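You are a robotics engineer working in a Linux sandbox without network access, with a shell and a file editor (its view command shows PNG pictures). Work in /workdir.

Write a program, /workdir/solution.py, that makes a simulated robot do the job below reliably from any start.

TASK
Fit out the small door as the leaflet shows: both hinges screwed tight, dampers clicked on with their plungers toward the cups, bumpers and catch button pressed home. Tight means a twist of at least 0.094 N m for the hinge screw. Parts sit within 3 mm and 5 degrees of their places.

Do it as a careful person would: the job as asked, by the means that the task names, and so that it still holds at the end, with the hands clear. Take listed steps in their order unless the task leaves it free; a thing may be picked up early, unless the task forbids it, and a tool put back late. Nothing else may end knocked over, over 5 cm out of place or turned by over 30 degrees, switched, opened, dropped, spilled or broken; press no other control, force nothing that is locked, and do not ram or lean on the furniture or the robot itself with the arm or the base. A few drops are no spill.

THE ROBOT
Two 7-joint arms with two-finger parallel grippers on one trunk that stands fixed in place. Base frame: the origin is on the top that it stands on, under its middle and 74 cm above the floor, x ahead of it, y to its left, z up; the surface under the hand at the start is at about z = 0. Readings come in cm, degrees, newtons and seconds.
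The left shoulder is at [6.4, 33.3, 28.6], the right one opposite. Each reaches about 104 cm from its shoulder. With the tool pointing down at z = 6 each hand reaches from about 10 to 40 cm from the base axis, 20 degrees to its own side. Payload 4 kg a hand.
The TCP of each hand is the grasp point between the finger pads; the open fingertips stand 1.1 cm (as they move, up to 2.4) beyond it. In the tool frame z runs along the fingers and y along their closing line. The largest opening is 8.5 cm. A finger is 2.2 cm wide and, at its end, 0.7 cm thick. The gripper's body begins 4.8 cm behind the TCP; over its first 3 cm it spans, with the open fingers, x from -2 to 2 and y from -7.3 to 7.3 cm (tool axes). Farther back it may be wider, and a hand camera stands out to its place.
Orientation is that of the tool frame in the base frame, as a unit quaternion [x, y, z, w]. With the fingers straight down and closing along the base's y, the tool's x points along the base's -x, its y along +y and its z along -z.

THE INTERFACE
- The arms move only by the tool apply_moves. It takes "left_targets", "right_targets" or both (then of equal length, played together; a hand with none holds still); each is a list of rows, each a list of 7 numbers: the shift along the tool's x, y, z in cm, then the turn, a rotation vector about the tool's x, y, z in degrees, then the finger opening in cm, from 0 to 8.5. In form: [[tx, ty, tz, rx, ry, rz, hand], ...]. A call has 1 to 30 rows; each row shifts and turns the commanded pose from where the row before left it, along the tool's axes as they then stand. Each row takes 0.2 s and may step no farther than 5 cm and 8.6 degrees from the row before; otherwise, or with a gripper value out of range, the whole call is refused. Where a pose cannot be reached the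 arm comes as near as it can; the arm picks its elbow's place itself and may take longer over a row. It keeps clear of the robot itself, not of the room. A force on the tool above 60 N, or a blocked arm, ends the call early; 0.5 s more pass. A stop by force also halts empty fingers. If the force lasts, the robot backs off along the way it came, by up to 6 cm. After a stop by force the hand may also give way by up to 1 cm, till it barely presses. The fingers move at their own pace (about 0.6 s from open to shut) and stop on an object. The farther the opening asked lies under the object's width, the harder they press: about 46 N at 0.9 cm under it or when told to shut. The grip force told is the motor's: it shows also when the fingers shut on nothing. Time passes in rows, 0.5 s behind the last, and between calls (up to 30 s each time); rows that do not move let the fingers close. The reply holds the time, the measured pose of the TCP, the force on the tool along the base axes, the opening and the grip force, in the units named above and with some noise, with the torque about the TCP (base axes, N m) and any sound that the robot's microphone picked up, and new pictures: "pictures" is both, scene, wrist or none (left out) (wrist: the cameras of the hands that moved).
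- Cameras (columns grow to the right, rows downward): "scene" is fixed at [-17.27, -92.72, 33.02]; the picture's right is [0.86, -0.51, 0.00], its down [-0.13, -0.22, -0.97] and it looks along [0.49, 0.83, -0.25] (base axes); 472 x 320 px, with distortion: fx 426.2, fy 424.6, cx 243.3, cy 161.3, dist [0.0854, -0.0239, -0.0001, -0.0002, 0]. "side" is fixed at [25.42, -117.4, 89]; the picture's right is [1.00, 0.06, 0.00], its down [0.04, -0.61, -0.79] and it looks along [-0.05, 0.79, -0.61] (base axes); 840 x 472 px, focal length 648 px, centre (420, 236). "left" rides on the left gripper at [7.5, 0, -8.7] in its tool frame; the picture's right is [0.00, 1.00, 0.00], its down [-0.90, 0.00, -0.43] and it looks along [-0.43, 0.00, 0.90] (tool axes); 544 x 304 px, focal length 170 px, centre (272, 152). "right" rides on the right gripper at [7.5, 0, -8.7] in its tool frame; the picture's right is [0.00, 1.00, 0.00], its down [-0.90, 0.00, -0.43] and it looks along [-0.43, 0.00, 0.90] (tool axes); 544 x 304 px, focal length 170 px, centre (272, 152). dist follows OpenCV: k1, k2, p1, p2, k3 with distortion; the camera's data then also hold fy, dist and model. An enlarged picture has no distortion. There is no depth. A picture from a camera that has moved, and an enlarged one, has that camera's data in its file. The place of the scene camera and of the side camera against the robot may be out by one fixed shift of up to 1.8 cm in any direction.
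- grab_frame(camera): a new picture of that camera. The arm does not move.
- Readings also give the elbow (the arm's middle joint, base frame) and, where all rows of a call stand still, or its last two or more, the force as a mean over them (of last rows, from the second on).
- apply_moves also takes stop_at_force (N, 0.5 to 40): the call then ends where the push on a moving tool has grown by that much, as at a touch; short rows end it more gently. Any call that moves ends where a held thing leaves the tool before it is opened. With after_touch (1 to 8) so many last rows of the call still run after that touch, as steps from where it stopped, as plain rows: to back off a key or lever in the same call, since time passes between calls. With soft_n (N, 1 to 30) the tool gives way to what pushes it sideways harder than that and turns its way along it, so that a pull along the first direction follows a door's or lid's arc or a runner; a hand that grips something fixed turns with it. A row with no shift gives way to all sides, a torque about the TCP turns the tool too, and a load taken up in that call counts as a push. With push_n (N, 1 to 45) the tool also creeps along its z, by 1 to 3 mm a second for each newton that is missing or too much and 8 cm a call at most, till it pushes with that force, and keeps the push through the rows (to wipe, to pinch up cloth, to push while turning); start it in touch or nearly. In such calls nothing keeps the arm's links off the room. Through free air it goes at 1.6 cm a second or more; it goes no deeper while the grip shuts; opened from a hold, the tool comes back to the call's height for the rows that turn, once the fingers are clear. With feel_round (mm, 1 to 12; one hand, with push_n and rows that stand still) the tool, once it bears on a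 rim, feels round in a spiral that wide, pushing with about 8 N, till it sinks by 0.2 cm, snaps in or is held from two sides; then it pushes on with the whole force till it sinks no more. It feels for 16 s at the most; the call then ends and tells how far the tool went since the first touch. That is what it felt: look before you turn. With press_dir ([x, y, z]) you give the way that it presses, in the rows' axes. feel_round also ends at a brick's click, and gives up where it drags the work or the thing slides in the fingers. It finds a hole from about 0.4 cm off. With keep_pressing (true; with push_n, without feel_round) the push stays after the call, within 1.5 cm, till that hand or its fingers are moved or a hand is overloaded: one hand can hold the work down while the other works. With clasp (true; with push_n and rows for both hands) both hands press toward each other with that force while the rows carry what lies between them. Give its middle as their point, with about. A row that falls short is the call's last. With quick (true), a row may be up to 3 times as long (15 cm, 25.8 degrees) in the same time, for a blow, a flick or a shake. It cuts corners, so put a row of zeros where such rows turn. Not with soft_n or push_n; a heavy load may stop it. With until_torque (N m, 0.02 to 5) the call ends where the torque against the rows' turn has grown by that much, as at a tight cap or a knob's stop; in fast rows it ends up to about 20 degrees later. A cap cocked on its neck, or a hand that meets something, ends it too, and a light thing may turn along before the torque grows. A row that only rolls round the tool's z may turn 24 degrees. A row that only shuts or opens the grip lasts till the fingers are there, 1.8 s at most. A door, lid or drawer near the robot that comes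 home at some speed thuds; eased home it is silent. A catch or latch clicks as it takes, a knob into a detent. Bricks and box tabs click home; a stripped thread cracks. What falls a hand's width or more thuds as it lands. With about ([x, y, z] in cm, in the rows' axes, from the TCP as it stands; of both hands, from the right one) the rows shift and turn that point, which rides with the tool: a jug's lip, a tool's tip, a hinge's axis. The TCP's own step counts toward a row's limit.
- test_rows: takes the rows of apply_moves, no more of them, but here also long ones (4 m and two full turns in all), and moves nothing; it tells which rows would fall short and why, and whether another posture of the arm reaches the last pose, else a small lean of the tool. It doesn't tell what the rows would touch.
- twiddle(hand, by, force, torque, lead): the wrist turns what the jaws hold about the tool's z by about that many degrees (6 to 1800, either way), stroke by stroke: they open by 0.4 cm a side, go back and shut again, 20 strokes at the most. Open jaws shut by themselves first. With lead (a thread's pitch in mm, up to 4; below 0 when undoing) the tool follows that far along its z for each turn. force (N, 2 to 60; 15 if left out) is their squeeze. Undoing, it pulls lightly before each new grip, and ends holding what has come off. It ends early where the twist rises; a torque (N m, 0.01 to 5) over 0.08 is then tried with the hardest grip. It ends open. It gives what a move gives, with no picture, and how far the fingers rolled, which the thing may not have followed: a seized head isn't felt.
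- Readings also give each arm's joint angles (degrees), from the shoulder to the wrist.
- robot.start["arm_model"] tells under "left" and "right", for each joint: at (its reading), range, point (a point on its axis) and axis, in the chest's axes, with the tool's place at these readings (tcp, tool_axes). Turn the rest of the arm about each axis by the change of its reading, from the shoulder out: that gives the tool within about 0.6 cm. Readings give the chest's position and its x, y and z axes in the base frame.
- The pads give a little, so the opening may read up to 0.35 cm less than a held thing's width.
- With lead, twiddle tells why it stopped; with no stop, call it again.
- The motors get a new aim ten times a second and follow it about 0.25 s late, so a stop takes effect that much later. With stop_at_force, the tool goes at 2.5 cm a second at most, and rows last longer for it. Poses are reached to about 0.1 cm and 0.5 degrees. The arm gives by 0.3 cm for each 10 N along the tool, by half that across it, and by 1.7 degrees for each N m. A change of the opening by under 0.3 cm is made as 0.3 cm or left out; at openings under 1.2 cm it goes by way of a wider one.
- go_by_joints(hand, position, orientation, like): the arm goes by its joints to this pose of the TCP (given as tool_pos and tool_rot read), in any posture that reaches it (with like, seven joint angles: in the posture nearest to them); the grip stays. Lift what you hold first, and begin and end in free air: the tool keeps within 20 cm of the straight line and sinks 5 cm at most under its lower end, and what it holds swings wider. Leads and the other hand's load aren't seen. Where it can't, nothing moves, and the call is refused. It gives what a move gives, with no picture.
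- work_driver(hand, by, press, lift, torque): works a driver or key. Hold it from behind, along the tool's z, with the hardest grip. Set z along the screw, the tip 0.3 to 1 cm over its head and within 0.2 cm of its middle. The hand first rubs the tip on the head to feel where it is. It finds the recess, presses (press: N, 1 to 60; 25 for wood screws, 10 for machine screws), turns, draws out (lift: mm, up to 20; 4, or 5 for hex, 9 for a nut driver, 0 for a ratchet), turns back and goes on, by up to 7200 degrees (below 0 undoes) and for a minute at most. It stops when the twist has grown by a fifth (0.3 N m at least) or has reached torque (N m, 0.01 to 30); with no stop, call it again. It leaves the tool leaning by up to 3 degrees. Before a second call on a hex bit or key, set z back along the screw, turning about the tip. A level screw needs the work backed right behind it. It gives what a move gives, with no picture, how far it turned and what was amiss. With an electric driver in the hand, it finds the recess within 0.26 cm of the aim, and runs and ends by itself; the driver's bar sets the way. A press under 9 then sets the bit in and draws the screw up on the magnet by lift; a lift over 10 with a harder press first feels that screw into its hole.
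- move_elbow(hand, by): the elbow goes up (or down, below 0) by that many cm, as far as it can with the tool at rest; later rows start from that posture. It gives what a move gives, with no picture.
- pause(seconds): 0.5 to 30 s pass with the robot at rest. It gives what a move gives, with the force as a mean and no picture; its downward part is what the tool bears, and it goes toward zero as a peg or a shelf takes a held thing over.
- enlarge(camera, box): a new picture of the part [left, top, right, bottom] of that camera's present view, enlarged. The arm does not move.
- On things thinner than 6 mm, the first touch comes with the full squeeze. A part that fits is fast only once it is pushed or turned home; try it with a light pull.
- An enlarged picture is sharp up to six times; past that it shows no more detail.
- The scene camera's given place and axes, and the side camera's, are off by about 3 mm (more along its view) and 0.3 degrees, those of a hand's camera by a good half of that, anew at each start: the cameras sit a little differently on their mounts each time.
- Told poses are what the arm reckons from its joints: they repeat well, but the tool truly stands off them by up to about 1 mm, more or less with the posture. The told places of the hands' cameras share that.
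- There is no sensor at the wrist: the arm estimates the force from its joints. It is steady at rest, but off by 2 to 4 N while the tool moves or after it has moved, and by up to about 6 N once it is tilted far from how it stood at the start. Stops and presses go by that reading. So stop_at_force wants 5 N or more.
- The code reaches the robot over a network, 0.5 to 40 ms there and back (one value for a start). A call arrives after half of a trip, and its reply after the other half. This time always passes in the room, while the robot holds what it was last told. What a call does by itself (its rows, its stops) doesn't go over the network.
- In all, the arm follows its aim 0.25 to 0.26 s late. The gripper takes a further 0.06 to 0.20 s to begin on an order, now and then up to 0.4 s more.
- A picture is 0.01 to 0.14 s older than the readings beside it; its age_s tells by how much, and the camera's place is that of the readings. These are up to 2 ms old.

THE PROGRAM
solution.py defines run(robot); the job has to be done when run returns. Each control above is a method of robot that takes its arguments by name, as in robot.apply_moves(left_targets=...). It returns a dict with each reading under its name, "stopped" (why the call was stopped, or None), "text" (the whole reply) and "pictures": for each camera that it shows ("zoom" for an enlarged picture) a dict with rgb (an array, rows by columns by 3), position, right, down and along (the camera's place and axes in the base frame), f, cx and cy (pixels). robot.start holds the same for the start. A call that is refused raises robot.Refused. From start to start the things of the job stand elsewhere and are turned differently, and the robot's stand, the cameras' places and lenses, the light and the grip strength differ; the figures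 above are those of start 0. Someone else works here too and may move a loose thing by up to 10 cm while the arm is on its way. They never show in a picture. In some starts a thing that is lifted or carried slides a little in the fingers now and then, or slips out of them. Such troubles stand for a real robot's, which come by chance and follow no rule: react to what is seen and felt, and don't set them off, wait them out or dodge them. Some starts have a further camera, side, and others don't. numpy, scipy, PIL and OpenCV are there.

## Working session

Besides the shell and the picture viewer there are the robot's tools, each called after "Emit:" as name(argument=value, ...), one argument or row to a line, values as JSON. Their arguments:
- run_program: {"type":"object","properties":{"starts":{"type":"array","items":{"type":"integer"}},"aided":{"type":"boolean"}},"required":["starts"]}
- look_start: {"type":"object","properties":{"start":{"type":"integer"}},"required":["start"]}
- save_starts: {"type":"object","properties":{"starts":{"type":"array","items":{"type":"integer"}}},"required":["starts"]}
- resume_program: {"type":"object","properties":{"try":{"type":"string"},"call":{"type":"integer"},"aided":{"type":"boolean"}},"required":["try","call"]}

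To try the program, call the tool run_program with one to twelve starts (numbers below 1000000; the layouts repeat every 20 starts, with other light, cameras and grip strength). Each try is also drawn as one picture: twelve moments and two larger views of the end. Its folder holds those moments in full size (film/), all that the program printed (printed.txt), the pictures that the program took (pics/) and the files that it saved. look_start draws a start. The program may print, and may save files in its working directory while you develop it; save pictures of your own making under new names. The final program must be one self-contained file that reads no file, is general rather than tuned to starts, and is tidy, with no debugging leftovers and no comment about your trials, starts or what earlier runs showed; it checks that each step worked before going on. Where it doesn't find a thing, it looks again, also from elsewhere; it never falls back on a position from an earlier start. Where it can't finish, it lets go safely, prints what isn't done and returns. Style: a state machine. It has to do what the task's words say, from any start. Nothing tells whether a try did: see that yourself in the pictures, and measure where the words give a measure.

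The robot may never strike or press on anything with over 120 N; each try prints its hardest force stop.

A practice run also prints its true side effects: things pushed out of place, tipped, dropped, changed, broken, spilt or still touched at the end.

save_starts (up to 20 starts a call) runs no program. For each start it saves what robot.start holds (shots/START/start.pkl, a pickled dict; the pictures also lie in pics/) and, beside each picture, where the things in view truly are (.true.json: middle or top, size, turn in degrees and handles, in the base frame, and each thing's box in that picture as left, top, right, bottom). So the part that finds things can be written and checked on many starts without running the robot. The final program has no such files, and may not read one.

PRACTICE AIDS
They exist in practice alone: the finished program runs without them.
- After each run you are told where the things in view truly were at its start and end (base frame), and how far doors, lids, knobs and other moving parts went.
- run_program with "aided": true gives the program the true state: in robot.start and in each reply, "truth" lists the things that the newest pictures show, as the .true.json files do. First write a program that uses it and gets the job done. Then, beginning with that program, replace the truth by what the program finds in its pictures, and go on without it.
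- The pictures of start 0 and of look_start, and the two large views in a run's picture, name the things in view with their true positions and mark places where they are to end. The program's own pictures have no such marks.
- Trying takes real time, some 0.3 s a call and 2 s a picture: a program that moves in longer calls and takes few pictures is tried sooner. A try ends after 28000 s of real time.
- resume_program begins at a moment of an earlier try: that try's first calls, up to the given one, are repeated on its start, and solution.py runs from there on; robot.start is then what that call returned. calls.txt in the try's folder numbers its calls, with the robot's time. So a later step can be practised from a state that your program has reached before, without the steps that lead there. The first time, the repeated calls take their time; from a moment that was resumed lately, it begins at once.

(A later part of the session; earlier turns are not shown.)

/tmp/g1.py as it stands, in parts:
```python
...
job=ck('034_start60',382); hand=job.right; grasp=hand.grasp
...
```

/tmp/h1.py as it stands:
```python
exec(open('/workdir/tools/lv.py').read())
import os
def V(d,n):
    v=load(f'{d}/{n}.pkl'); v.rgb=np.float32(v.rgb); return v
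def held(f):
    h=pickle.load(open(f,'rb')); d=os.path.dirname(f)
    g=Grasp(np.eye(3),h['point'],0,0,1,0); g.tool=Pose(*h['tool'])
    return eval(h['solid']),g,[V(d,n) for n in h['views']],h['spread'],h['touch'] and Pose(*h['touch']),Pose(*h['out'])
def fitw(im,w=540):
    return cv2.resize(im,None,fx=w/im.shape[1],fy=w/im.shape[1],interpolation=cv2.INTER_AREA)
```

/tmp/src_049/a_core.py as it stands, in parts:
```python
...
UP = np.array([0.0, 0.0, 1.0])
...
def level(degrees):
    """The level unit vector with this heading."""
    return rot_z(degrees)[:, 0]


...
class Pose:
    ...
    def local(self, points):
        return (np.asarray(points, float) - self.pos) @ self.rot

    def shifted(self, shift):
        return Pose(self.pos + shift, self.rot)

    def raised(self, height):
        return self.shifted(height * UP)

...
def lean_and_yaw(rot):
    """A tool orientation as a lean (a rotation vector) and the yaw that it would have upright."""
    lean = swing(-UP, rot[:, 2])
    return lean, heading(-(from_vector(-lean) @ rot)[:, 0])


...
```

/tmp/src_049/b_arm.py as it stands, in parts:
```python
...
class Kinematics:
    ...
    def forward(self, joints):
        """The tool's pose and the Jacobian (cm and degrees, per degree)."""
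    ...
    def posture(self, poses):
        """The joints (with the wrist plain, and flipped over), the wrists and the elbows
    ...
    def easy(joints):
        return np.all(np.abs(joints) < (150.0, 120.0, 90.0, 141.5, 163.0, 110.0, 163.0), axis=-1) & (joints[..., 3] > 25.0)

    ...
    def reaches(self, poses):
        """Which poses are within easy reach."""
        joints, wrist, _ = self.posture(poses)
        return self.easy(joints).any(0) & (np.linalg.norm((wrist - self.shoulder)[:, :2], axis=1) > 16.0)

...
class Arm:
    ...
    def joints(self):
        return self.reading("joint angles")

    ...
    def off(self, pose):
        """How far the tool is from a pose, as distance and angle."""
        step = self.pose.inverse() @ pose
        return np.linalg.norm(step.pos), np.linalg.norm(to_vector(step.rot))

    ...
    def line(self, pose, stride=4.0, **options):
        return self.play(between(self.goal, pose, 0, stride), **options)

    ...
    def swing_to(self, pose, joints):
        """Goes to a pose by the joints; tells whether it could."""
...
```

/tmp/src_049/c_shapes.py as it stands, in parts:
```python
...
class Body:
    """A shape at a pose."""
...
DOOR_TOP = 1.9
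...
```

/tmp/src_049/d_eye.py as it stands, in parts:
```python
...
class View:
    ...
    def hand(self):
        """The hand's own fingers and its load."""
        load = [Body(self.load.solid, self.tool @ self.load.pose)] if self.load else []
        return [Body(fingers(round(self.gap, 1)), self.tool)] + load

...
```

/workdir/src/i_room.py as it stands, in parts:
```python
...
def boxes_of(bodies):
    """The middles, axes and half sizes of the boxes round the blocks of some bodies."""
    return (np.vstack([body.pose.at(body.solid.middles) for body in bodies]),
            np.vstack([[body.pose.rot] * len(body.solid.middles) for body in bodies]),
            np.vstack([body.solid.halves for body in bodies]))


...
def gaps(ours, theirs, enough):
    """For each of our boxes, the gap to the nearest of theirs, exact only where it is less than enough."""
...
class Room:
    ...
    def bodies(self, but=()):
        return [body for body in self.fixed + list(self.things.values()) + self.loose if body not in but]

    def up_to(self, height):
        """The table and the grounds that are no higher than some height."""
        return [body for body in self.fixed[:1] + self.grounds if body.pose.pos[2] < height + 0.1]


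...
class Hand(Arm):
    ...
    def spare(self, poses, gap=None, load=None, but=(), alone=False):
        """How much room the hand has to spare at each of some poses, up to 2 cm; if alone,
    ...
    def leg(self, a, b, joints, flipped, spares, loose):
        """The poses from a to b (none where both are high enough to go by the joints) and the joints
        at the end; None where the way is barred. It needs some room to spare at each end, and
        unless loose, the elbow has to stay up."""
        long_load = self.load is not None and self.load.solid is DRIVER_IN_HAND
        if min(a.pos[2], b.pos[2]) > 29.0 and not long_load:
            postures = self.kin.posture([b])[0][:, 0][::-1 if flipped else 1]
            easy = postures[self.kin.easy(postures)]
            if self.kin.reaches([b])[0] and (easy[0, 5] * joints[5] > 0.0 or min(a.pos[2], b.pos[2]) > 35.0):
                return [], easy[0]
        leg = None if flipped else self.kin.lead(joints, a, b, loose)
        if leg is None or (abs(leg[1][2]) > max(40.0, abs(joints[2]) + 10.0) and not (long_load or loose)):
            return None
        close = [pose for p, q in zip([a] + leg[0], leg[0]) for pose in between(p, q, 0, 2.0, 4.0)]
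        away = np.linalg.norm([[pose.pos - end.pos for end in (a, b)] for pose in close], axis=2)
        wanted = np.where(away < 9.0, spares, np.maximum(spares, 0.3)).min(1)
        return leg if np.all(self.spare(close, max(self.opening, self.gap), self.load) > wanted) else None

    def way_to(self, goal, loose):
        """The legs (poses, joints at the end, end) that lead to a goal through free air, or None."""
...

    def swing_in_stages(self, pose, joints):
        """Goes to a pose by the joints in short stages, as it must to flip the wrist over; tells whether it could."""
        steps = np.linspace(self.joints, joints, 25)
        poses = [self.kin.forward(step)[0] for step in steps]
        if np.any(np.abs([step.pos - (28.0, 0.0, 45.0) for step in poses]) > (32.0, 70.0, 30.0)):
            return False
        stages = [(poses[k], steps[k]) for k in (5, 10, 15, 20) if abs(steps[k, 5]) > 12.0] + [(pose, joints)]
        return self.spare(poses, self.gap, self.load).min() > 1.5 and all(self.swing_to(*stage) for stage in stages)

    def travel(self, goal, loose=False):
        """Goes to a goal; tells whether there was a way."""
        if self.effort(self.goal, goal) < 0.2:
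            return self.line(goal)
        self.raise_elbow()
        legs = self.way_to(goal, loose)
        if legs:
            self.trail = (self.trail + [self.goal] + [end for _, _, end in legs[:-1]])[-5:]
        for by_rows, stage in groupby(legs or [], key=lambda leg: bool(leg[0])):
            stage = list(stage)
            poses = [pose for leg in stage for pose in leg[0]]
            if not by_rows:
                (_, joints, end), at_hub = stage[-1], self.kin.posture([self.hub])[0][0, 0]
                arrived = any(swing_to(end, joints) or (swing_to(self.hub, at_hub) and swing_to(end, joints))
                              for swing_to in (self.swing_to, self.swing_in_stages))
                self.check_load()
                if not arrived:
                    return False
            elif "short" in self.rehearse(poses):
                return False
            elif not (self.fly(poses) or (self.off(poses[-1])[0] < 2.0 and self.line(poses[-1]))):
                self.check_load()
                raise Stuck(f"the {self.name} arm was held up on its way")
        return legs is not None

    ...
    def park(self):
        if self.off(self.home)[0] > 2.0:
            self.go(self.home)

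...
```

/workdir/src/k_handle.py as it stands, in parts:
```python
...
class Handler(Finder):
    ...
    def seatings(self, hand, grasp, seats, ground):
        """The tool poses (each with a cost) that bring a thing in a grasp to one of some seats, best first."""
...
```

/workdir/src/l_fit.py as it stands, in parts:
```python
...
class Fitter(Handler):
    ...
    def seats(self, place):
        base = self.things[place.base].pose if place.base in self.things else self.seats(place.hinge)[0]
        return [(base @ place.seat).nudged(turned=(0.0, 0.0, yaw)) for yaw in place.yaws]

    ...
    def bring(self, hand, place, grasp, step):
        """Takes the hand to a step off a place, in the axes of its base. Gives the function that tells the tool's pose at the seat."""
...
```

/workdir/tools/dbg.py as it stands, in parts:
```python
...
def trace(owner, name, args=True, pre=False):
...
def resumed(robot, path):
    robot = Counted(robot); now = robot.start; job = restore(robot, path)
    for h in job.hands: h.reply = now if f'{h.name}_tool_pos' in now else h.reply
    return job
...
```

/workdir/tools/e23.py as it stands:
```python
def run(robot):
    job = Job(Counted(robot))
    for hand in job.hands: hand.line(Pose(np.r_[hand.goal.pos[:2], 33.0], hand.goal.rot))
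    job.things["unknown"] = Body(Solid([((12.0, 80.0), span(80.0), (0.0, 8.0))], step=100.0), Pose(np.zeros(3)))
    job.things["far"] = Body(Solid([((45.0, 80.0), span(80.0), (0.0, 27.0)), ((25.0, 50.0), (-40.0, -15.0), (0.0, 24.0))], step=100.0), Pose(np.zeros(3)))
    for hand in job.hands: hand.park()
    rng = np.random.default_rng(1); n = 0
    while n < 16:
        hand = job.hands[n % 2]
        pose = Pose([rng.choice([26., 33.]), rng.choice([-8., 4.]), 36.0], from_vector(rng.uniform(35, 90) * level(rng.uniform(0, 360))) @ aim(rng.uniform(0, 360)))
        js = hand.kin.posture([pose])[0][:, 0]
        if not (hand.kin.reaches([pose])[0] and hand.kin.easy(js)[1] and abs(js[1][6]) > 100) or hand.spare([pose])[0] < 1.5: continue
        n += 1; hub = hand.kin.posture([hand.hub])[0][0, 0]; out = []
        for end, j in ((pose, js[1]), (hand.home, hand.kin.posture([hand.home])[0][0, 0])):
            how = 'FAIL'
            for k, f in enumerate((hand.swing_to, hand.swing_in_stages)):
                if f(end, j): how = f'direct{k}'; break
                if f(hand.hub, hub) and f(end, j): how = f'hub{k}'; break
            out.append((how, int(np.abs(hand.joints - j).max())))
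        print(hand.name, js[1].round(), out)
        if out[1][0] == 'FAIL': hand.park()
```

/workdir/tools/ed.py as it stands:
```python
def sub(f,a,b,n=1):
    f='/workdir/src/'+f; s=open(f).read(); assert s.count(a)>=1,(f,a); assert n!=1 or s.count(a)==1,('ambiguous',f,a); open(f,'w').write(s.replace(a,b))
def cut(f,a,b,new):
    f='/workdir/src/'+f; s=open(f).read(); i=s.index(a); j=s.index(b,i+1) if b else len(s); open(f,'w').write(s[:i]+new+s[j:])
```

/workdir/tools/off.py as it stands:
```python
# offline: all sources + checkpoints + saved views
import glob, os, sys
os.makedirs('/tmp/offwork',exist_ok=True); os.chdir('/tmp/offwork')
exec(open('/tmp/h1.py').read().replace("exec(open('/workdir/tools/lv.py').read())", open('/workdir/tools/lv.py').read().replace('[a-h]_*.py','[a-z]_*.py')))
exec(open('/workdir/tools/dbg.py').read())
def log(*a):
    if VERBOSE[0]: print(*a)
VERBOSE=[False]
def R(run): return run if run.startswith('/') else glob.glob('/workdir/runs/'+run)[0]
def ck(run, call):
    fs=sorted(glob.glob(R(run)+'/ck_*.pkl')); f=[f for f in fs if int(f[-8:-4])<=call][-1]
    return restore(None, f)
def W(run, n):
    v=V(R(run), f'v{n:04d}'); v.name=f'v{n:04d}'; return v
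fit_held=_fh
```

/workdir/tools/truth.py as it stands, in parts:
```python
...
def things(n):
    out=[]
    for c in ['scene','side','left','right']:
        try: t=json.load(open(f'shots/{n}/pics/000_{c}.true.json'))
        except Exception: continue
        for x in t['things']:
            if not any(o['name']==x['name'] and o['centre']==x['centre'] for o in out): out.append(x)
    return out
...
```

Emit:
run_program(
  starts=[4],
)

```text
start 4: the program ran to its end; ended at 364 s after 37 calls; force stops 0; side effects: none; picture: runs/052_start4/film.png
truly, at the start (base frame, cm): small door middle [25.7, 5.6, 1.0], turned -174.0 degrees; soft-close hinge middle [30.5, 36.8, 2.4], turned -86.0 degrees; soft-close hinge middle [31.1, 28.4, 2.4], turned -86.0 degrees; clip-on damper middle [20.5, 36.1, 3.7], turned -86.0 degrees; clip-on damper middle [21.1, 27.7, 3.7], turned -86.0 degrees; hinge screw middle [12.3, -18.8, 0.3], turned 90.0 degrees; hinge screw middle [20.3, -36.5, 0.3], turned -55.0 degrees; hinge screw middle [13.9, -34.0, 0.3], turned 52.0 degrees; hinge screw middle [18.6, -33.4, 0.3], turned -67.0 degrees; push-in bumper middle [27.8, -21.0, 0.6], turned 10.0 degrees; push-in bumper middle [14.0, -15.1, 0.6], turned 2.0 degrees; catch button middle [29.6, -29.8, 0.8], turned 11.0 degrees; electric cross screwdriver middle [34.8, -19.8, 15.9], turned -93.0 degrees; cross screwdriver middle [34.5, -28.3, 10.1], turned -93.0 degrees; way bar (green end pushed in: it drives in; red: o middle [34.4, -19.7, 10.8], slid to 0.5 (shut -0.5, open 0.5); door leaflet middle [56.0, 5.6, 13.3], turned -86.0 degrees
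truly, at the end (base frame, cm): small door middle [25.7, 5.6, 1.0], turned -174.0 degrees; soft-close hinge middle [30.5, 36.8, 2.4], turned -86.0 degrees; soft-close hinge middle [31.1, 28.4, 2.4], turned -86.0 degrees; clip-on damper middle [20.5, 36.1, 3.7], turned -86.0 degrees; clip-on damper middle [21.1, 27.7, 3.7], turned -86.0 degrees; hinge screw middle [12.3, -18.8, 0.3], turned 90.0 degrees; hinge screw middle [20.3, -36.5, 0.3], turned -55.0 degrees; hinge screw middle [13.9, -34.0, 0.3], turned 52.0 degrees; hinge screw middle [18.6, -33.4, 0.3], turned -67.0 degrees; push-in bumper middle [27.8, -21.0, 0.6], turned 10.0 degrees; push-in bumper middle [14.0, -15.1, 0.6], turned 2.0 degrees; catch button middle [29.6, -29.8, 0.8], turned 11.0 degrees; cross screwdriver middle [34.5, -28.3, 10.1], turned -93.0 degrees; hinge board middle [27.2, 32.3, 1.7], turned -86.0 degrees; electric cross screwdriver middle [34.8, -19.8, 15.9], turned -93.0 degrees; way bar (green end pushed in: it drives in; red: o middle [34.4, -19.7, 10.8], slid to 0.5 (shut -0.5, open 0.5)
truly, parts that move: way bar (green end pushed in: it drives in; red: o slides from -5 (shut) to 5 (open) mm: 5 at the start, 5 to 5 on the way, 5 at the end; electric cross screwdriver shaft turns from 0 (shut) to 360 (open) degrees: 0 at the start, 0 to 0 on the way, 0 at the end
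left [  23.   24.    0.  140. -118.   81. -140.] [('direct0', 1), ('direct0', 13)]
right [  69.   -7.    0.  132.   93.   23. -103.] [('direct0', 2), ('direct0', 12)]
left [  37.   33.    0.   74.  136. -102.  118.] [('direct0', 1), ('direct0', 7)]
right [ 36.  -2.   0. 114. 136. -41. 135.] [('direct0', 9), ('direct0', 12)]
left [ 20.  16.   0.  89. 145. -90. 143.] [('direct0', 2), ('direct0', 0)]
right [  32.   28.    0.   82.  137. -100.  147.] [('direct0', 3), ('direct0', 1)]
left [  24.   11.    0.  125.  -92.   59. -151.] [('direct0', 2), ('direct0', 13)]
right [  70.    0.    0.  109. -146.  -47. -156.] [('direct0', 18), ('direct0', 12)]
left [ 26.  28.   0. 100. 116. -90. 115.] [('direct0', 3), ('direct0', 7)]
right [ 26.  21.   0.  88. 135. -85. 126.] [('direct0', 3), ('direct0', 14)]
left [  33.   27.    0.   75.  141.  -89. -147.] [('direct0', 0), ('direct0', 7)]
right [ 37.  -8.   0. 125. 121. -42. 143.] [('direct0', 4), ('direct0', 3)]
left [  22.   17.    0.   95.  141.  -96. -154.] [('direct0', 0), ('direct0', 0)]
right [  64.   27.    0.   76. -153. -108.  162.] [('direct0', 4), ('direct0', 17)]
left [  20.    8.    0.   98.  144.  -78. -113.] [('direct0', 0), ('direct0', 19)]
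right [   2.  -14.    0.  132.  122.  -68. -149.] [('direct0', 0), ('direct0', 3)]
```

```bash
cd /workdir; python3 - <<'EOF'
s=open('/workdir/tools/e23.py').read()
i=s.index("        hand = job.hands[n % 2]"); j=s.index("        n += 1;")
s=s[:i]+'''        hand = job.right
        j = np.array([13.6, 24.5, -2.1, 99.6, 119.7, -86.6, -143.9]) + (n > 0) * rng.normal(0, 1, 7) * (10, 5, 0, 8, 12, 10, 10)
        pose = hand.kin.forward(j)[0]; js = [j, j]
        if pose.pos[2] < 33 or hand.spare([pose])[0] < 1.5: continue
'''+s[j:]
s=s.replace("n < 16","n < 10")
open('/workdir/tools/e24.py','w').write(s)
EOF
tools/mk tools/e24.py
```

```text
(no output)
```

Emit:
run_program(
  starts=[2004],
)

```text
start 2004: the program ran to its end; ended at 282 s after 28 calls; force stops 1, the hardest at 72 N; side effects: none; picture: runs/053_start2004/film.png
truly, at the start (base frame, cm): small door middle [25.7, 5.6, 1.0], turned -174.0 degrees; soft-close hinge middle [30.5, 36.8, 2.4], turned -86.0 degrees; soft-close hinge middle [31.1, 28.4, 2.4], turned -86.0 degrees; clip-on damper middle [20.5, 36.1, 3.7], turned -86.0 degrees; clip-on damper middle [21.1, 27.7, 3.7], turned -86.0 degrees; hinge screw middle [12.3, -18.8, 0.3], turned 90.0 degrees; hinge screw middle [20.3, -36.5, 0.3], turned -55.0 degrees; hinge screw middle [13.9, -34.0, 0.3], turned 52.0 degrees; hinge screw middle [18.6, -33.4, 0.3], turned -67.0 degrees; push-in bumper middle [27.8, -21.0, 0.6], turned 10.0 degrees; push-in bumper middle [14.0, -15.1, 0.6], turned 2.0 degrees; catch button middle [29.6, -29.8, 0.8], turned 11.0 degrees; electric cross screwdriver middle [34.8, -19.8, 15.9], turned -93.0 degrees; door leaflet middle [56.0, 5.6, 13.3], turned -86.0 degrees; cross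 screwdriver middle [34.5, -28.3, 10.1], turned -93.0 degrees; way bar (green end pushed in: it drives in; red: o middle [34.4, -19.7, 10.8], slid to 0.5 (shut -0.5, open 0.5)
truly, at the end (base frame, cm): small door middle [25.7, 5.6, 1.0], turned -174.0 degrees; soft-close hinge middle [30.5, 36.8, 2.4], turned -86.0 degrees; soft-close hinge middle [31.1, 28.4, 2.4], turned -86.0 degrees; clip-on damper middle [20.5, 36.1, 3.7], turned -86.0 degrees; clip-on damper middle [21.1, 27.7, 3.7], turned -86.0 degrees; hinge screw middle [12.3, -18.8, 0.3], turned 90.0 degrees; hinge screw middle [20.3, -36.5, 0.3], turned -55.0 degrees; hinge screw middle [13.9, -34.0, 0.3], turned 52.0 degrees; hinge screw middle [18.6, -33.4, 0.3], turned -67.0 degrees; push-in bumper middle [14.0, -15.1, 0.6], turned 2.0 degrees; catch button middle [29.6, -29.8, 0.8], turned 11.0 degrees; cross screwdriver middle [34.5, -28.3, 10.1], turned -93.0 degrees; hinge board middle [27.2, 32.3, 1.7], turned -86.0 degrees; electric cross screwdriver middle [34.8, -19.8, 15.9], turned -93.0 degrees; way bar (green end pushed in: it drives in; red: o middle [34.4, -19.7, 10.8], slid to 0.5 (shut -0.5, open 0.5); tool block middle [34.7, -23.9, 3.5], turned -93.0 degrees
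truly, parts that move: way bar (green end pushed in: it drives in; red: o slides from -5 (shut) to 5 (open) mm: 5 at the start, 5 to 5 on the way, 5 at the end
right [  14.   24.   -2.  100.  120.  -87. -144.] [('direct0', 1), ('direct0', 7)]
right [  19.   26.   -2.  100.  126.  -94. -146.] [('direct0', 0), ('direct0', 0)]
right [   9.   27.   -2.   97.  110.  -89. -144.] [('direct0', 0), ('direct0', 15)]
right [  11.   31.   -2.   78.   97.  -88. -148.] [('hub0', 0), ('direct0', 4)]
right [  16.   26.   -2.   91.  115.  -66. -137.] [('direct0', 1), ('direct0', 14)]
right [  20.   22.   -2.  101.  121.  -99. -151.] [('direct0', 1), ('direct0', 12)]
right [  13.   20.   -2.  100.  120.  -92. -138.] [('direct0', 0), ('direct0', 11)]
right [  23.   24.   -2.   97.  120.  -84. -154.] [('direct0', 0), ('direct0', 21)]
right [   3.   25.   -2.  101.  129. -103. -141.] [('direct0', 1), ('direct0', 5)]
right [  -1.   24.   -2.  106.  122. -103. -156.] [('direct0', 0), ('direct0', 2)]
```

```bash
cd /workdir; cut -c1-250 runs/053_start2004/log.txt; cat runs/053_start2004/calls.txt | sed -n 8,20p; ls runs/053_start2004/film; grep -l "stopped go_by_joints" runs/*/log.txt; grep -h "stopped go_by_joints" runs/*/log.txt | cut -c1-200
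```

```text
[13 100s]    stopped go_by_joints stopped (right hand): the force on the tool passed its limit at 72 N (the readings are from after the stop); the commanded pose is now the measured one
8 48.8 s go_by_joints
9 61.8 s go_by_joints
10 73.8 s go_by_joints
11 83.8 s go_by_joints
12 93.7 s go_by_joints
13 100.0 s go_by_joints
14 104.9 s go_by_joints
15 114.2 s go_by_joints
16 129.2 s go_by_joints
17 138.9 s go_by_joints
18 150.2 s go_by_joints
19 167.0 s go_by_joints
20 180.6 s go_by_joints
00_0s.png
01_23s.png
02_49s.png
03_74s.png
04_94s.png
05_114s.png
06_139s.png
07_167s.png
08_193s.png
09_218s.png
10_259s.png
11_282s.png
runs/031_start13/log.txt
runs/044_start1005/log.txt
runs/044_start1019/log.txt
runs/053_start2004/log.txt
[1013 1247s]    stopped go_by_joints stopped (right hand): the held thing left the tool; the commanded pose is now the measured one
[2263 2546s]    stopped go_by_joints stopped (right hand): the held thing left the tool; the commanded pose is now the measured one
[2237 2404s]    stopped go_by_joints stopped (right hand): the held thing left the tool; the commanded pose is now the measured one
[13 100s]    stopped go_by_joints stopped (right hand): the force on the tool passed its limit at 72 N (the readings are from after the stop); the commanded pose is now the measured one
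```

View /workdir/runs/053_start2004/film.png

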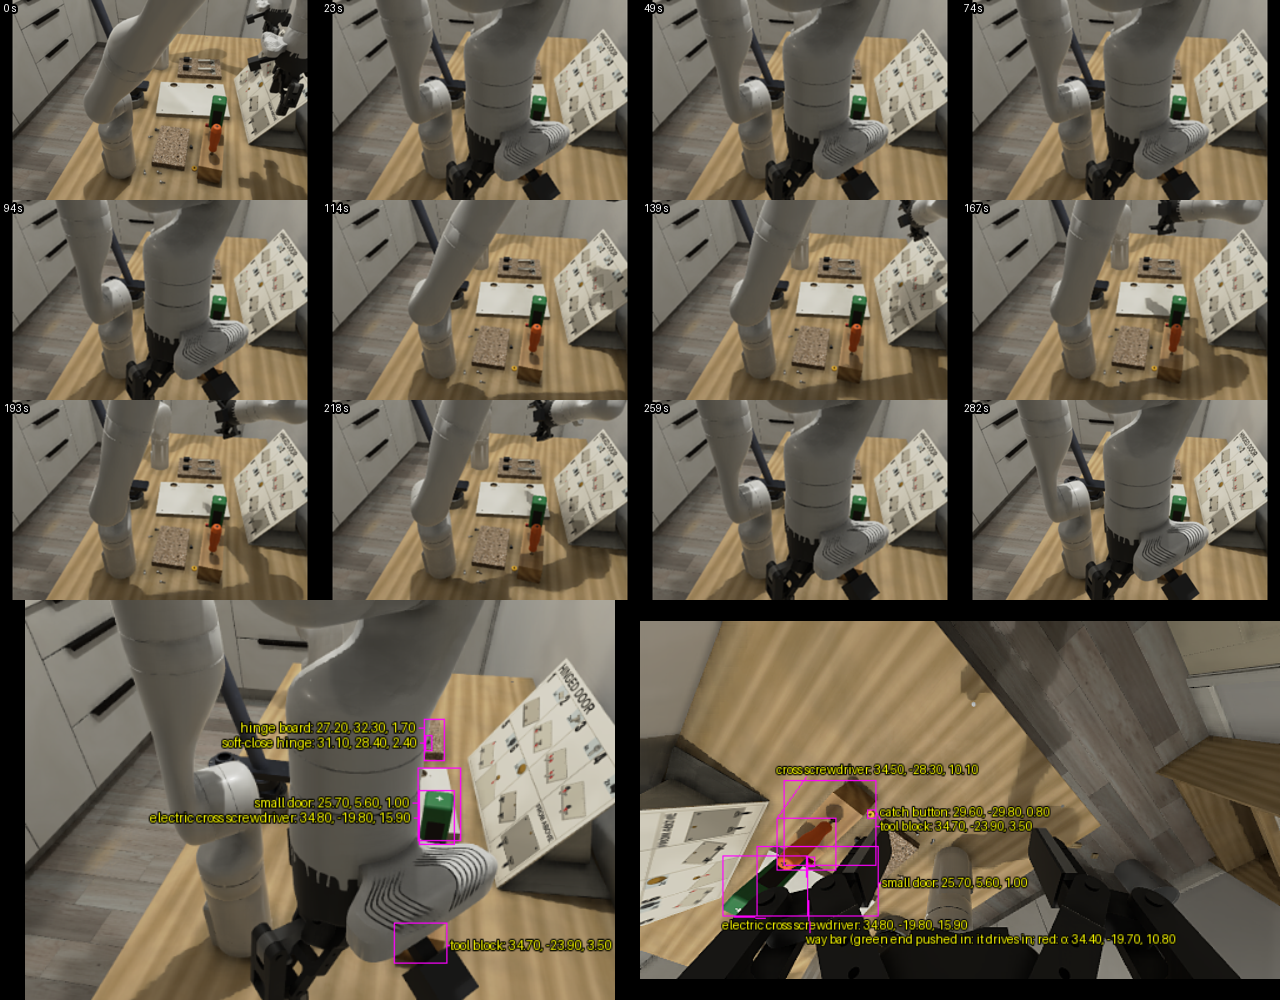

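```bash
cd /workdir; cat > tools/e25.py <<'EOF'
def run(robot):
    job = resumed(robot, '/workdir/runs/050_start2004/ck_1019.pkl'); h = job.right
    print(h.gap, h.joints)
    trace(Arm, 'swing_to'); trace(Hand, 'swing_in_stages')
    give = h.goal
    for k in range(2):
        try:
            h.park(); print('parked', h.joints, h.gap)
            legs = h.way_to(give, False); print([(len(p), j.round()) for p, j, e in legs])
            top = give.raised(36 - give.pos[2]); j = h.kin.posture([top])[0][1, 0]
            print(h.swing_to(top, j), h.swing_in_stages(top, j), h.joints, h.gap)
        except Failed as e: print('failed', e)
EOF
tools/mk tools/e25.py
```

```text
(no output)
```

Emit:
resume_program(
  try="050_start2004",
  call=1019,
)

```text
start 2004: the program ran to its end; ended at 1321 s after 10 calls; force stops 0; side effects: dr screw3 is still touched; picture: runs/054_start2004/film.png
truly, at the start (base frame, cm): small door middle [25.7, 5.6, 1.0], turned -174.0 degrees; soft-close hinge middle [30.5, 36.8, 2.4], turned -86.0 degrees; soft-close hinge middle [31.1, 28.4, 2.4], turned -86.0 degrees; clip-on damper middle [20.5, 36.1, 3.7], turned -86.0 degrees; clip-on damper middle [21.1, 27.7, 3.7], turned -86.0 degrees; hinge screw middle [12.3, -18.8, 0.3], turned 90.0 degrees; hinge screw middle [20.3, -36.5, 0.3], turned -55.0 degrees; hinge screw middle [13.9, -34.0, 0.3], turned 52.0 degrees; hinge screw middle [18.6, -33.4, 0.3], turned -67.0 degrees; push-in bumper middle [27.8, -21.0, 0.6], turned 10.0 degrees; push-in bumper middle [14.0, -15.1, 0.6], turned 2.0 degrees; catch button middle [29.6, -29.8, 0.8], turned 11.0 degrees; electric cross screwdriver middle [34.8, -19.8, 15.9], turned -93.0 degrees; door leaflet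 middle [56.0, 5.6, 13.3], turned -86.0 degrees; cross screwdriver middle [34.5, -28.3, 10.1], turned -93.0 degrees; way bar (green end pushed in: it drives in; red: o middle [34.4, -19.7, 10.8], slid to 0.5 (shut -0.5, open 0.5)
truly, at the end (base frame, cm): small door middle [25.6, 5.4, 1.0], turned -174.0 degrees; soft-close hinge middle [15.7, 16.1, 2.0], turned -165.0 degrees; soft-close hinge middle [32.9, 17.8, 2.1], turned -173.0 degrees; clip-on damper middle [20.5, 36.1, 3.7], turned -86.0 degrees; clip-on damper middle [21.1, 27.7, 3.7], turned -86.0 degrees; hinge screw middle [34.1, 2.3, 2.2], turned 90.0 degrees; hinge screw middle [36.7, 16.4, 2.2], turned -27.0 degrees; hinge screw middle [32.8, 4.5, 34.9], turned 24.0 degrees; hinge screw middle [19.0, 14.4, 2.4], turned -151.0 degrees; push-in bumper middle [27.8, -21.0, 0.6], turned 10.0 degrees; push-in bumper middle [14.0, -15.1, 0.6], turned 2.0 degrees; catch button middle [29.6, -29.8, 0.8], turned 11.0 degrees; electric cross screwdriver middle [34.8, -19.5, 15.9], turned -93.0 degrees; way bar (green end pushed in: it drives in; red: o middle [34.3, -19.6, 10.8], slid to 0.5 (shut -0.5, open 0.5); door leaflet middle [56.0, 5.6, 13.3], turned -86.0 degrees; cross screwdriver middle [34.4, -28.4, 10.1], turned -93.0 degrees
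truly, parts that move: way bar (green end pushed in: it drives in; red: o slides from -5 (shut) to 5 (open) mm: 5 at the start, 5 to 5 on the way, 5 at the end
0.89 [  13.1   51.8   -2.7  108.9  113.8  -69.  -110.8]
failed the right arm finds no way
failed the right arm finds no way
```

```bash
cd /workdir; cut -c1-200 runs/054_start2004/log.txt | head -50
```

```text
[1021 1320s]   REFUSED go_by_joints it found no way there; nothing moved
[1021 1320s]  = swing_to (right [ 26. -56.  33.]y-45.0t0.0 [-49.04  -0.32  -0.   102.69  -0.    77.63   4.04]) -> False
[1021 1320s]   REFUSED go_by_joints it found no way there; nothing moved
[1021 1320s]  = swing_to (right [ 32. -14.  36.]y-0.0t0.0 [ 36.15   1.29  -0.    95.51  -0.    83.2  -36.15]) -> False
[1021 1320s]  = swing_in_stages ([ 26. -56.  33.]y-45.0t0.0 [-49.04  -0.32  -0.   102.69  -0.    77.63   4.04]) -> False
[1021 1320s]  = swing_in_stages ([ 32. -14.  36.]y-0.0t0.0 [ 36.15   1.29  -0.    95.51  -0.    83.2  -36.15]) -> False
[1021 1320s]   REFUSED go_by_joints it found no way there; nothing moved
[1021 1320s]  = swing_to (right [ 26. -56.  33.]y-45.0t0.0 [-49.04  -0.32  -0.   102.69  -0.    77.63   4.04]) -> False
[1021 1320s]   REFUSED go_by_joints it found no way there; nothing moved
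[1021 1320s]  = swing_to (right [ 32. -14.  36.]y-0.0t0.0 [ 36.15   1.29  -0.    95.51  -0.    83.2  -36.15]) -> False
[1021 1320s]  = swing_in_stages ([ 26. -56.  33.]y-45.0t0.0 [-49.04  -0.32  -0.   102.69  -0.    77.63   4.04]) -> False
[1021 1320s]  = swing_in_stages ([ 32. -14.  36.]y-0.0t0.0 [ 36.15   1.29  -0.    95.51  -0.    83.2  -36.15]) -> False
[1021 1320s]   REFUSED go_by_joints it found no way there; nothing moved
[1021 1320s]  = swing_to (right [ 26. -56.  33.]y-45.0t0.0 [-49.04  -0.32  -0.   102.69  -0.    77.63   4.04]) -> False
[1021 1320s]   REFUSED go_by_joints it found no way there; nothing moved
[1021 1320s]  = swing_to (right [ 32. -14.  36.]y-0.0t0.0 [ 36.15   1.29  -0.    95.51  -0.    83.2  -36.15]) -> False
[1021 1320s]  = swing_in_stages ([ 26. -56.  33.]y-45.0t0.0 [-49.04  -0.32  -0.   102.69  -0.    77.63   4.04]) -> False
[1021 1320s]  = swing_in_stages ([ 32. -14.  36.]y-0.0t0.0 [ 36.15   1.29  -0.    95.51  -0.    83.2  -36.15]) -> False
[1021 1320s]   REFUSED go_by_joints it found no way there; nothing moved
[1021 1320s]  = swing_to (right [ 26. -56.  33.]y-45.0t0.0 [-49.04  -0.32  -0.   102.69  -0.    77.63   4.04]) -> False
[1021 1320s]   REFUSED go_by_joints it found no way there; nothing moved
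[1021 1320s]  = swing_to (right [ 32. -14.  36.]y-0.0t0.0 [ 36.15   1.29  -0.    95.51  -0.    83.2  -36.15]) -> False
[1021 1320s]  = swing_in_stages ([ 26. -56.  33.]y-45.0t0.0 [-49.04  -0.32  -0.   102.69  -0.    77.63   4.04]) -> False
[1021 1320s]  = swing_in_stages ([ 32. -14.  36.]y-0.0t0.0 [ 36.15   1.29  -0.    95.51  -0.    83.2  -36.15]) -> False
```

```bash
cd /workdir; python3 - <<'EOF'
exec(open('/workdir/tools/ed.py').read())
sub('i_room.py','''            if self.kin.reaches([b])[0] and (easy[0, 5] * joints[5] > 0.0 or min(a.pos[2], b.pos[2]) > 35.0):
''','''            may_flip = min(a.pos[2], b.pos[2]) > 35.0 and not (loose and self.held)
            if self.kin.reaches([b])[0] and (easy[0, 5] * joints[5] > 0.0 or may_flip):
''')
EOF
cat > /tmp/r2.py <<'EOF'
exec(open('/workdir/tools/off.py').read())
for call in (1019,1021):
    job=ck('050_start2004',call); h=job.right
    print(call,h.goal.pos,h.joints,[ (t.pos.round().tolist(),lean_and_yaw(t.rot)[0].round().tolist()) for t in h.trail])
    seat=job.seatings(h,h.grasp,job.seats(job.place),DOOR_TOP)[0][1].raised(3)
    for g in (h.home,seat):
        legs=h.way_to(g,True); print('  ',legs and [(len(p),j.round().tolist(),e.pos.round().tolist()) for p,j,e in legs])
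EOF
python3 /tmp/r2.py
cat > tools/e25.py <<'EOF'
def run(robot):
    job = resumed(robot, '/workdir/runs/050_start2004/ck_1019.pkl'); h = job.right
    h.line(h.goal.raised(36 - h.goal.pos[2]))
    j = h.joints
    for w in ([25, -10, 0, 110, j[4], j[5], j[6]], [35, -20, 0, 115, j[4], -55, j[6]], [35, -20, 0, 115, j[4], -25, j[6]], [35, -20, 0, 115, 60, -25, -80], [35, -20, 0, 115, 0, -25, -36], [35, -20, 0, 115, 0, 25, -36], [36, -10, 0, 105, 0, 60, -36], [36, 1, 0, 95, 0, 83, -36]):
        w = np.array(w, float); p = h.kin.forward(w)[0]
        print(p.pos, h.swing_to(p, w), h.joints, h.gap)
EOF
tools/mk tools/e25.py
```

```text
1019 [33.93  2.53 11.65] [  13.1   51.8   -2.7  108.9  113.8  -69.1 -110.8] [([34.0, 2.0, 30.0], [26.0, 14.0, -0.0]), ([26.0, -56.0, 33.0], [0.0, -0.0, 0.0]), ([26.0, -56.0, 36.0], [0.0, -0.0, 0.0]), ([36.0, -1.0, 36.0], [56.0, 33.0, -0.0]), ([40.0, -9.0, 14.0], [56.0, 33.0, -0.0])]
   None
   [(12, [128.0, 71.0, 102.0, 98.0, 113.0, -99.0, -172.0], [14.0, 13.0, 13.0]), (48, [102.0, 28.0, 34.0, 92.0, 163.0, -65.0, 141.0], [14.0, 13.0, 21.0]), (4, [98.0, 39.0, 29.0, 102.0, 155.0, -46.0, 148.0], [14.0, 13.0, 8.0])]
1021 [33.92  2.55 36.  ] [  13.6   24.5   -2.1   99.6  119.7  -86.6 -143.9] [([34.0, 3.0, 38.0], [56.0, 32.0, -0.0]), ([34.0, 3.0, 36.0], [56.0, 32.0, -0.0]), ([34.0, 3.0, 38.0], [56.0, 32.0, -0.0]), ([34.0, 3.0, 36.0], [56.0, 32.0, -0.0]), ([34.0, 3.0, 36.0], [56.0, 32.0, -0.0])]
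   None
   [(12, [96.0, 34.0, 77.0, 83.0, 147.0, -89.0, -170.0], [34.0, 3.0, 31.0]), (48, [93.0, 22.0, 20.0, 81.0, 173.0, -78.0, 132.0], [14.0, 13.0, 30.0]), (6, [90.0, 37.0, 16.0, 102.0, 166.0, -43.0, 138.0], [14.0, 13.0, 8.0])]
```

Emit:
resume_program(
  try="050_start2004",
  call=1019,
)

```text
start 2004: the program ran to its end; ended at 1340 s after 9 calls; force stops 0; side effects: dr screw3 is still touched; picture: runs/055_start2004/film.png
truly, at the start (base frame, cm): small door middle [25.7, 5.6, 1.0], turned -174.0 degrees; soft-close hinge middle [30.5, 36.8, 2.4], turned -86.0 degrees; soft-close hinge middle [31.1, 28.4, 2.4], turned -86.0 degrees; clip-on damper middle [20.5, 36.1, 3.7], turned -86.0 degrees; clip-on damper middle [21.1, 27.7, 3.7], turned -86.0 degrees; hinge screw middle [12.3, -18.8, 0.3], turned 90.0 degrees; hinge screw middle [20.3, -36.5, 0.3], turned -55.0 degrees; hinge screw middle [13.9, -34.0, 0.3], turned 52.0 degrees; hinge screw middle [18.6, -33.4, 0.3], turned -67.0 degrees; push-in bumper middle [27.8, -21.0, 0.6], turned 10.0 degrees; push-in bumper middle [14.0, -15.1, 0.6], turned 2.0 degrees; catch button middle [29.6, -29.8, 0.8], turned 11.0 degrees; electric cross screwdriver middle [34.8, -19.8, 15.9], turned -93.0 degrees; door leaflet middle [56.0, 5.6, 13.3], turned -86.0 degrees; cross screwdriver middle [34.5, -28.3, 10.1], turned -93.0 degrees; way bar (green end pushed in: it drives in; red: o middle [34.4, -19.7, 10.8], slid to 0.5 (shut -0.5, open 0.5)
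truly, at the end (base frame, cm): small door middle [25.6, 5.4, 1.0], turned -174.0 degrees; soft-close hinge middle [15.7, 16.1, 2.0], turned -165.0 degrees; soft-close hinge middle [32.9, 17.8, 2.1], turned -173.0 degrees; clip-on damper middle [20.5, 36.1, 3.7], turned -86.0 degrees; clip-on damper middle [21.1, 27.7, 3.7], turned -86.0 degrees; hinge screw middle [36.7, 16.4, 2.2], turned -27.0 degrees; hinge screw middle [32.4, -13.7, 34.0], turned -15.0 degrees; hinge screw middle [19.0, 14.4, 2.4], turned -151.0 degrees; push-in bumper middle [27.8, -21.0, 0.6], turned 10.0 degrees; push-in bumper middle [14.0, -15.1, 0.6], turned 2.0 degrees; catch button middle [29.6, -29.8, 0.8], turned 11.0 degrees; electric cross screwdriver middle [34.8, -19.5, 15.9], turned -93.0 degrees; way bar (green end pushed in: it drives in; red: o middle [34.3, -19.6, 10.8], slid to 0.5 (shut -0.5, open 0.5); cross screwdriver middle [34.4, -28.4, 10.1], turned -93.0 degrees; tool block middle [34.6, -24.0, 3.5], turned -93.0 degrees; screw board middle [21.0, -22.5, 1.1], turned -90.0 degrees
truly, parts that move: way bar (green end pushed in: it drives in; red: o slides from -5 (shut) to 5 (open) mm: 5 at the start, 5 to 5 on the way, 5 at the end
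[15.26  1.   49.13] True [  23.3   -9.9   -1.3  109.8  119.6  -87.2 -143.7] 0.89
[20.81  4.32 51.28] True [  32.4  -19.8   -1.3  115.   118.7  -56.3 -143. ] 0.89
[35.75  1.79 56.46] True [  32.8  -19.9   -1.2  115.   117.9  -25.9 -142.6] 0.89
[36.68  2.45 69.44] True [ 36.2 -19.9   0.9 114.9  60.  -24.8 -79.5] 0.89
[43.63 -6.48 75.99] True [ 35.  -19.8   0.2 115.1   0.6 -25.5 -36.5] 0.89
[41.77 -7.79 49.92] True [ 34.4 -19.9  -0.2 114.9  -1.5  25.  -34.3] 0.89
[ 35.95 -11.07  39.25] True [ 33.2 -10.   -2.2 105.   -0.6  59.8 -35.2] 0.89
[ 32.27 -13.74  36.44] True [ 33.5   1.1  -2.8  94.8   0.2  83.  -36.2] 0.89
```

```bash
cd /workdir; python3 - <<'EOF'
exec(open('/workdir/tools/ed.py').read())
sub('i_room.py','''            may_flip = min(a.pos[2], b.pos[2]) > 35.0 and not (loose and self.held)
            if self.kin.reaches([b])[0] and (easy[0, 5] * joints[5] > 0.0 or may_flip):
''','''            if self.kin.reaches([b])[0] and (easy[0, 5] * joints[5] > 0.0 or min(a.pos[2], b.pos[2]) > 35.0):
''')
cut('i_room.py','    def swing_in_stages','    def travel(','')
sub('i_room.py','''                (_, joints, end), at_hub = stage[-1], self.kin.posture([self.hub])[0][0, 0]
                arrived = any(swing_to(end, joints) or (swing_to(self.hub, at_hub) and swing_to(end, joints))
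                              for swing_to in (self.swing_to, self.swing_in_stages))
''','''                (_, joints, end), at_hub = stage[-1], self.kin.posture([self.hub])[0][0, 0]
                arrived = (self.swing_to(end, joints) or (self.swing_to(self.hub, at_hub) and self.swing_to(end, joints))
                           or self.swing_in_stages(end, joints))
''')
open('/workdir/src/b_arm.py','a').write('''
    def swing_in_stages(self, pose, joints):
        """The same in short stages, with the arm drawn up high while the wrist turns and flips over."""
        now = self.joints
        bend, new_bend = 25.0 * np.sign([now[5], joints[5]])
        wrists = now[4:], (now[4], bend, now[6]), (joints[4], bend, joints[6]), (joints[4], new_bend, joints[6]), joints[4:]
        marks = [now] + [np.r_[25.0, -20.0, 0.0, 115.0, wrist] for wrist in wrists] + [joints]
        stages = [stage for a, b in zip(marks, marks[1:]) for stage in np.linspace(a, b, 2 + int(np.abs(b - a).max() / 55.0))[1:]]
        return all(self.swing_to(self.kin.forward(stage)[0], stage) for stage in stages[:-1]) and self.swing_to(pose, joints)
''')
EOF
cat > tools/e25.py <<'EOF'
def run(robot):
    job = resumed(robot, '/workdir/runs/050_start2004/ck_1019.pkl'); h = job.right
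    trace(Arm, 'swing_in_stages')
    give = h.goal
    for k in range(1):
        try:
            h.park(); print('parked', h.joints, h.gap)
            top = give.raised(36 - give.pos[2]); j = h.kin.posture([top])[0][1, 0]
            print(h.swing_to(top, j), h.swing_in_stages(top, j), h.joints, h.gap)
            job.bring(h, job.place, h.grasp, 4 * UP); print(h.goal.pos, h.joints)
        except Failed as e: print('failed', e)
    h.park(); h = job.left
    for j in ([75, 13, 0, 94, -143, -84, -15], [20, 8, 0, 98, 144, -78, -113]):
        j = np.array(j, float); print(h.swing_in_stages(h.kin.forward(j)[0], j), h.joints)
    print(h.swing_in_stages(h.home, h.kin.posture([h.home])[0][0, 0]), h.joints)
EOF
tools/mk tools/e25.py
```

```text
(no output)
```

Emit:
resume_program(
  try="050_start2004",
  call=1019,
)

```text
start 2004: the program ran to its end; ended at 1504 s after 74 calls; force stops 0; side effects: dr screw3 is still touched; picture: runs/056_start2004/film.png
truly, at the start (base frame, cm): small door middle [25.7, 5.6, 1.0], turned -174.0 degrees; soft-close hinge middle [30.5, 36.8, 2.4], turned -86.0 degrees; soft-close hinge middle [31.1, 28.4, 2.4], turned -86.0 degrees; clip-on damper middle [20.5, 36.1, 3.7], turned -86.0 degrees; clip-on damper middle [21.1, 27.7, 3.7], turned -86.0 degrees; hinge screw middle [12.3, -18.8, 0.3], turned 90.0 degrees; hinge screw middle [20.3, -36.5, 0.3], turned -55.0 degrees; hinge screw middle [13.9, -34.0, 0.3], turned 52.0 degrees; hinge screw middle [18.6, -33.4, 0.3], turned -67.0 degrees; push-in bumper middle [27.8, -21.0, 0.6], turned 10.0 degrees; push-in bumper middle [14.0, -15.1, 0.6], turned 2.0 degrees; catch button middle [29.6, -29.8, 0.8], turned 11.0 degrees; electric cross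 screwdriver middle [34.8, -19.8, 15.9], turned -93.0 degrees; door leaflet middle [56.0, 5.6, 13.3], turned -86.0 degrees; cross screwdriver middle [34.5, -28.3, 10.1], turned -93.0 degrees; way bar (green end pushed in: it drives in; red: o middle [34.4, -19.7, 10.8], slid to 0.5 (shut -0.5, open 0.5)
truly, at the end (base frame, cm): small door middle [25.6, 5.4, 1.0], turned -174.0 degrees; soft-close hinge middle [15.7, 16.1, 2.0], turned -165.0 degrees; soft-close hinge middle [32.9, 17.8, 2.1], turned -173.0 degrees; clip-on damper middle [20.5, 36.1, 3.7], turned -86.0 degrees; clip-on damper middle [21.1, 27.7, 3.7], turned -86.0 degrees; hinge screw middle [36.7, 16.4, 2.2], turned -27.0 degrees; hinge screw middle [26.1, -56.0, 31.0], turned -61.0 degrees; hinge screw middle [19.0, 14.4, 2.4], turned -151.0 degrees; push-in bumper middle [14.0, -15.1, 0.6], turned 2.0 degrees; catch button middle [29.6, -29.8, 0.8], turned 11.0 degrees; cross screwdriver middle [34.4, -28.4, 10.1], turned -93.0 degrees; hinge board middle [27.2, 32.3, 1.7], turned -86.0 degrees; electric cross screwdriver middle [34.8, -19.5, 15.9], turned -93.0 degrees; way bar (green end pushed in: it drives in; red: o middle [34.3, -19.6, 10.8], slid to 0.5 (shut -0.5, open 0.5); tool block middle [34.6, -24.0, 3.5], turned -93.0 degrees
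truly, parts that move: way bar (green end pushed in: it drives in; red: o slides from -5 (shut) to 5 (open) mm: 5 at the start, 5 to 5 on the way, 5 at the end
parked [-44.6  -0.5   4.9 102.8  -0.2  77.6   4.7] 0.89
False True [  16.2   24.3    1.6   99.7  118.8  -87.7 -143.3] 0.89
[14.11 12.39  9.19] [ 86.2  35.5   9.5 101.1  -7.9  44.3 -46.8]
True [  72.    13.1   -4.1   94.1 -142.   -84.5  -16. ]
True [  20.1    8.1    0.1   97.8  144.2  -78.1 -113.1]
True [-42.4  -0.6   6.7 102.9   0.2  77.6   4. ]
```

```bash
cd /workdir; grep -n "^SCREW_BOARD\|^DOOR \|^DOOR=\|^BLOCK\|^HINGE_BOARD\|def ground_at" -A3 src/*.py | cut -c1-170 | head -40; cat > /tmp/r4.py <<'EOF'
exec(open('/workdir/tools/off.py').read())
job=ck('044_start1005',2314); th=job.missing[0][0]; job.room.loose.append(th)
others = boxes_of(job.room.bodies([th, *job.room.up_to(th.ground)]))
def beside(shift): return gaps(boxes_of([Body(th.solid, th.pose.shifted(shift))]), others, 2.0).min()
for w in (0,180): print([round(beside(l*level(w)),2) for l in np.arange(0,12,1.0)])
for n in ('door','screw board'):
    b=job.things[n]; print(n,b.pose.local(th.middle),b.solid.halves[0],b.solid.middles[0])
EOF
python3 /tmp/r4.py
```

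```text
src/c_shapes.py:121:DOOR = Solid([(span(15.0), span(11.3), (-DOOR_TOP, 0.0))], step=0.8)
src/c_shapes.py-122-
src/c_shapes.py-123-# The boards that the parts come on, and the block with the screwdrivers: the origin is on top.
src/c_shapes.py-124-BOARD_TOP, RAIL_TOP = 2.2, 3.4
src/c_shapes.py:125:SCREW_BOARD = Solid([(span(5.5), span(8.5), (-BOARD_TOP, 0.0))], step=0.5)
src/c_shapes.py:126:HINGE_BOARD = Solid([(span(11.0), span(8.5), (-BOARD_TOP, 0.0))], step=0.5)
src/c_shapes.py:127:BLOCK_TOP = 7.0
src/c_shapes.py:128:BLOCK = Solid([(span(3.5), span(9.5), (-BLOCK_TOP, 0.0))], step=0.5)
src/c_shapes.py-129-
src/c_shapes.py-130-# The leaflet: the origin is the middle of its foot; it leans back toward x.
src/c_shapes.py-131-LEAFLET = Solid([((0.0, 0.3), span(21.0), (0.0, 32.5))], step=1.0)
--
src/h_pegs.py:52:def ground_at(point, grounds):
src/h_pegs.py-53-    """The height of the surface under a point."""
src/h_pegs.py-54-    for ground in grounds:
src/h_pegs.py-55-        if np.all(np.abs(ground.pose.local(point)[:2]) < ground.solid.corners[:, :2].max(0)):
[np.float64(0.39), np.float64(0.4), np.float64(0.4), np.float64(0.41), np.float64(0.41), np.float64(0.43), np.float64(0.38), np.float64(0.34), np.float64(0.29), np.float64(0.25), np.float64(0.21), np.float64(0.16)]
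[np.float64(0.39), np.float64(0.39), np.float64(0.38), np.float64(0.38), np.float64(0.37), np.float64(0.37), np.float64(0.36), np.float64(-0.21), np.float64(-0.42), np.float64(-0.07), np.float64(0.9), np.float64(1.69)]
door [16.12 -6.63 -0.87] [15.   11.3   0.95] [ 0.    0.   -0.95]
screw board [ 1.93  9.35 -1.17] [5.5 8.5 1.1] [ 0.   0.  -1.1]
```

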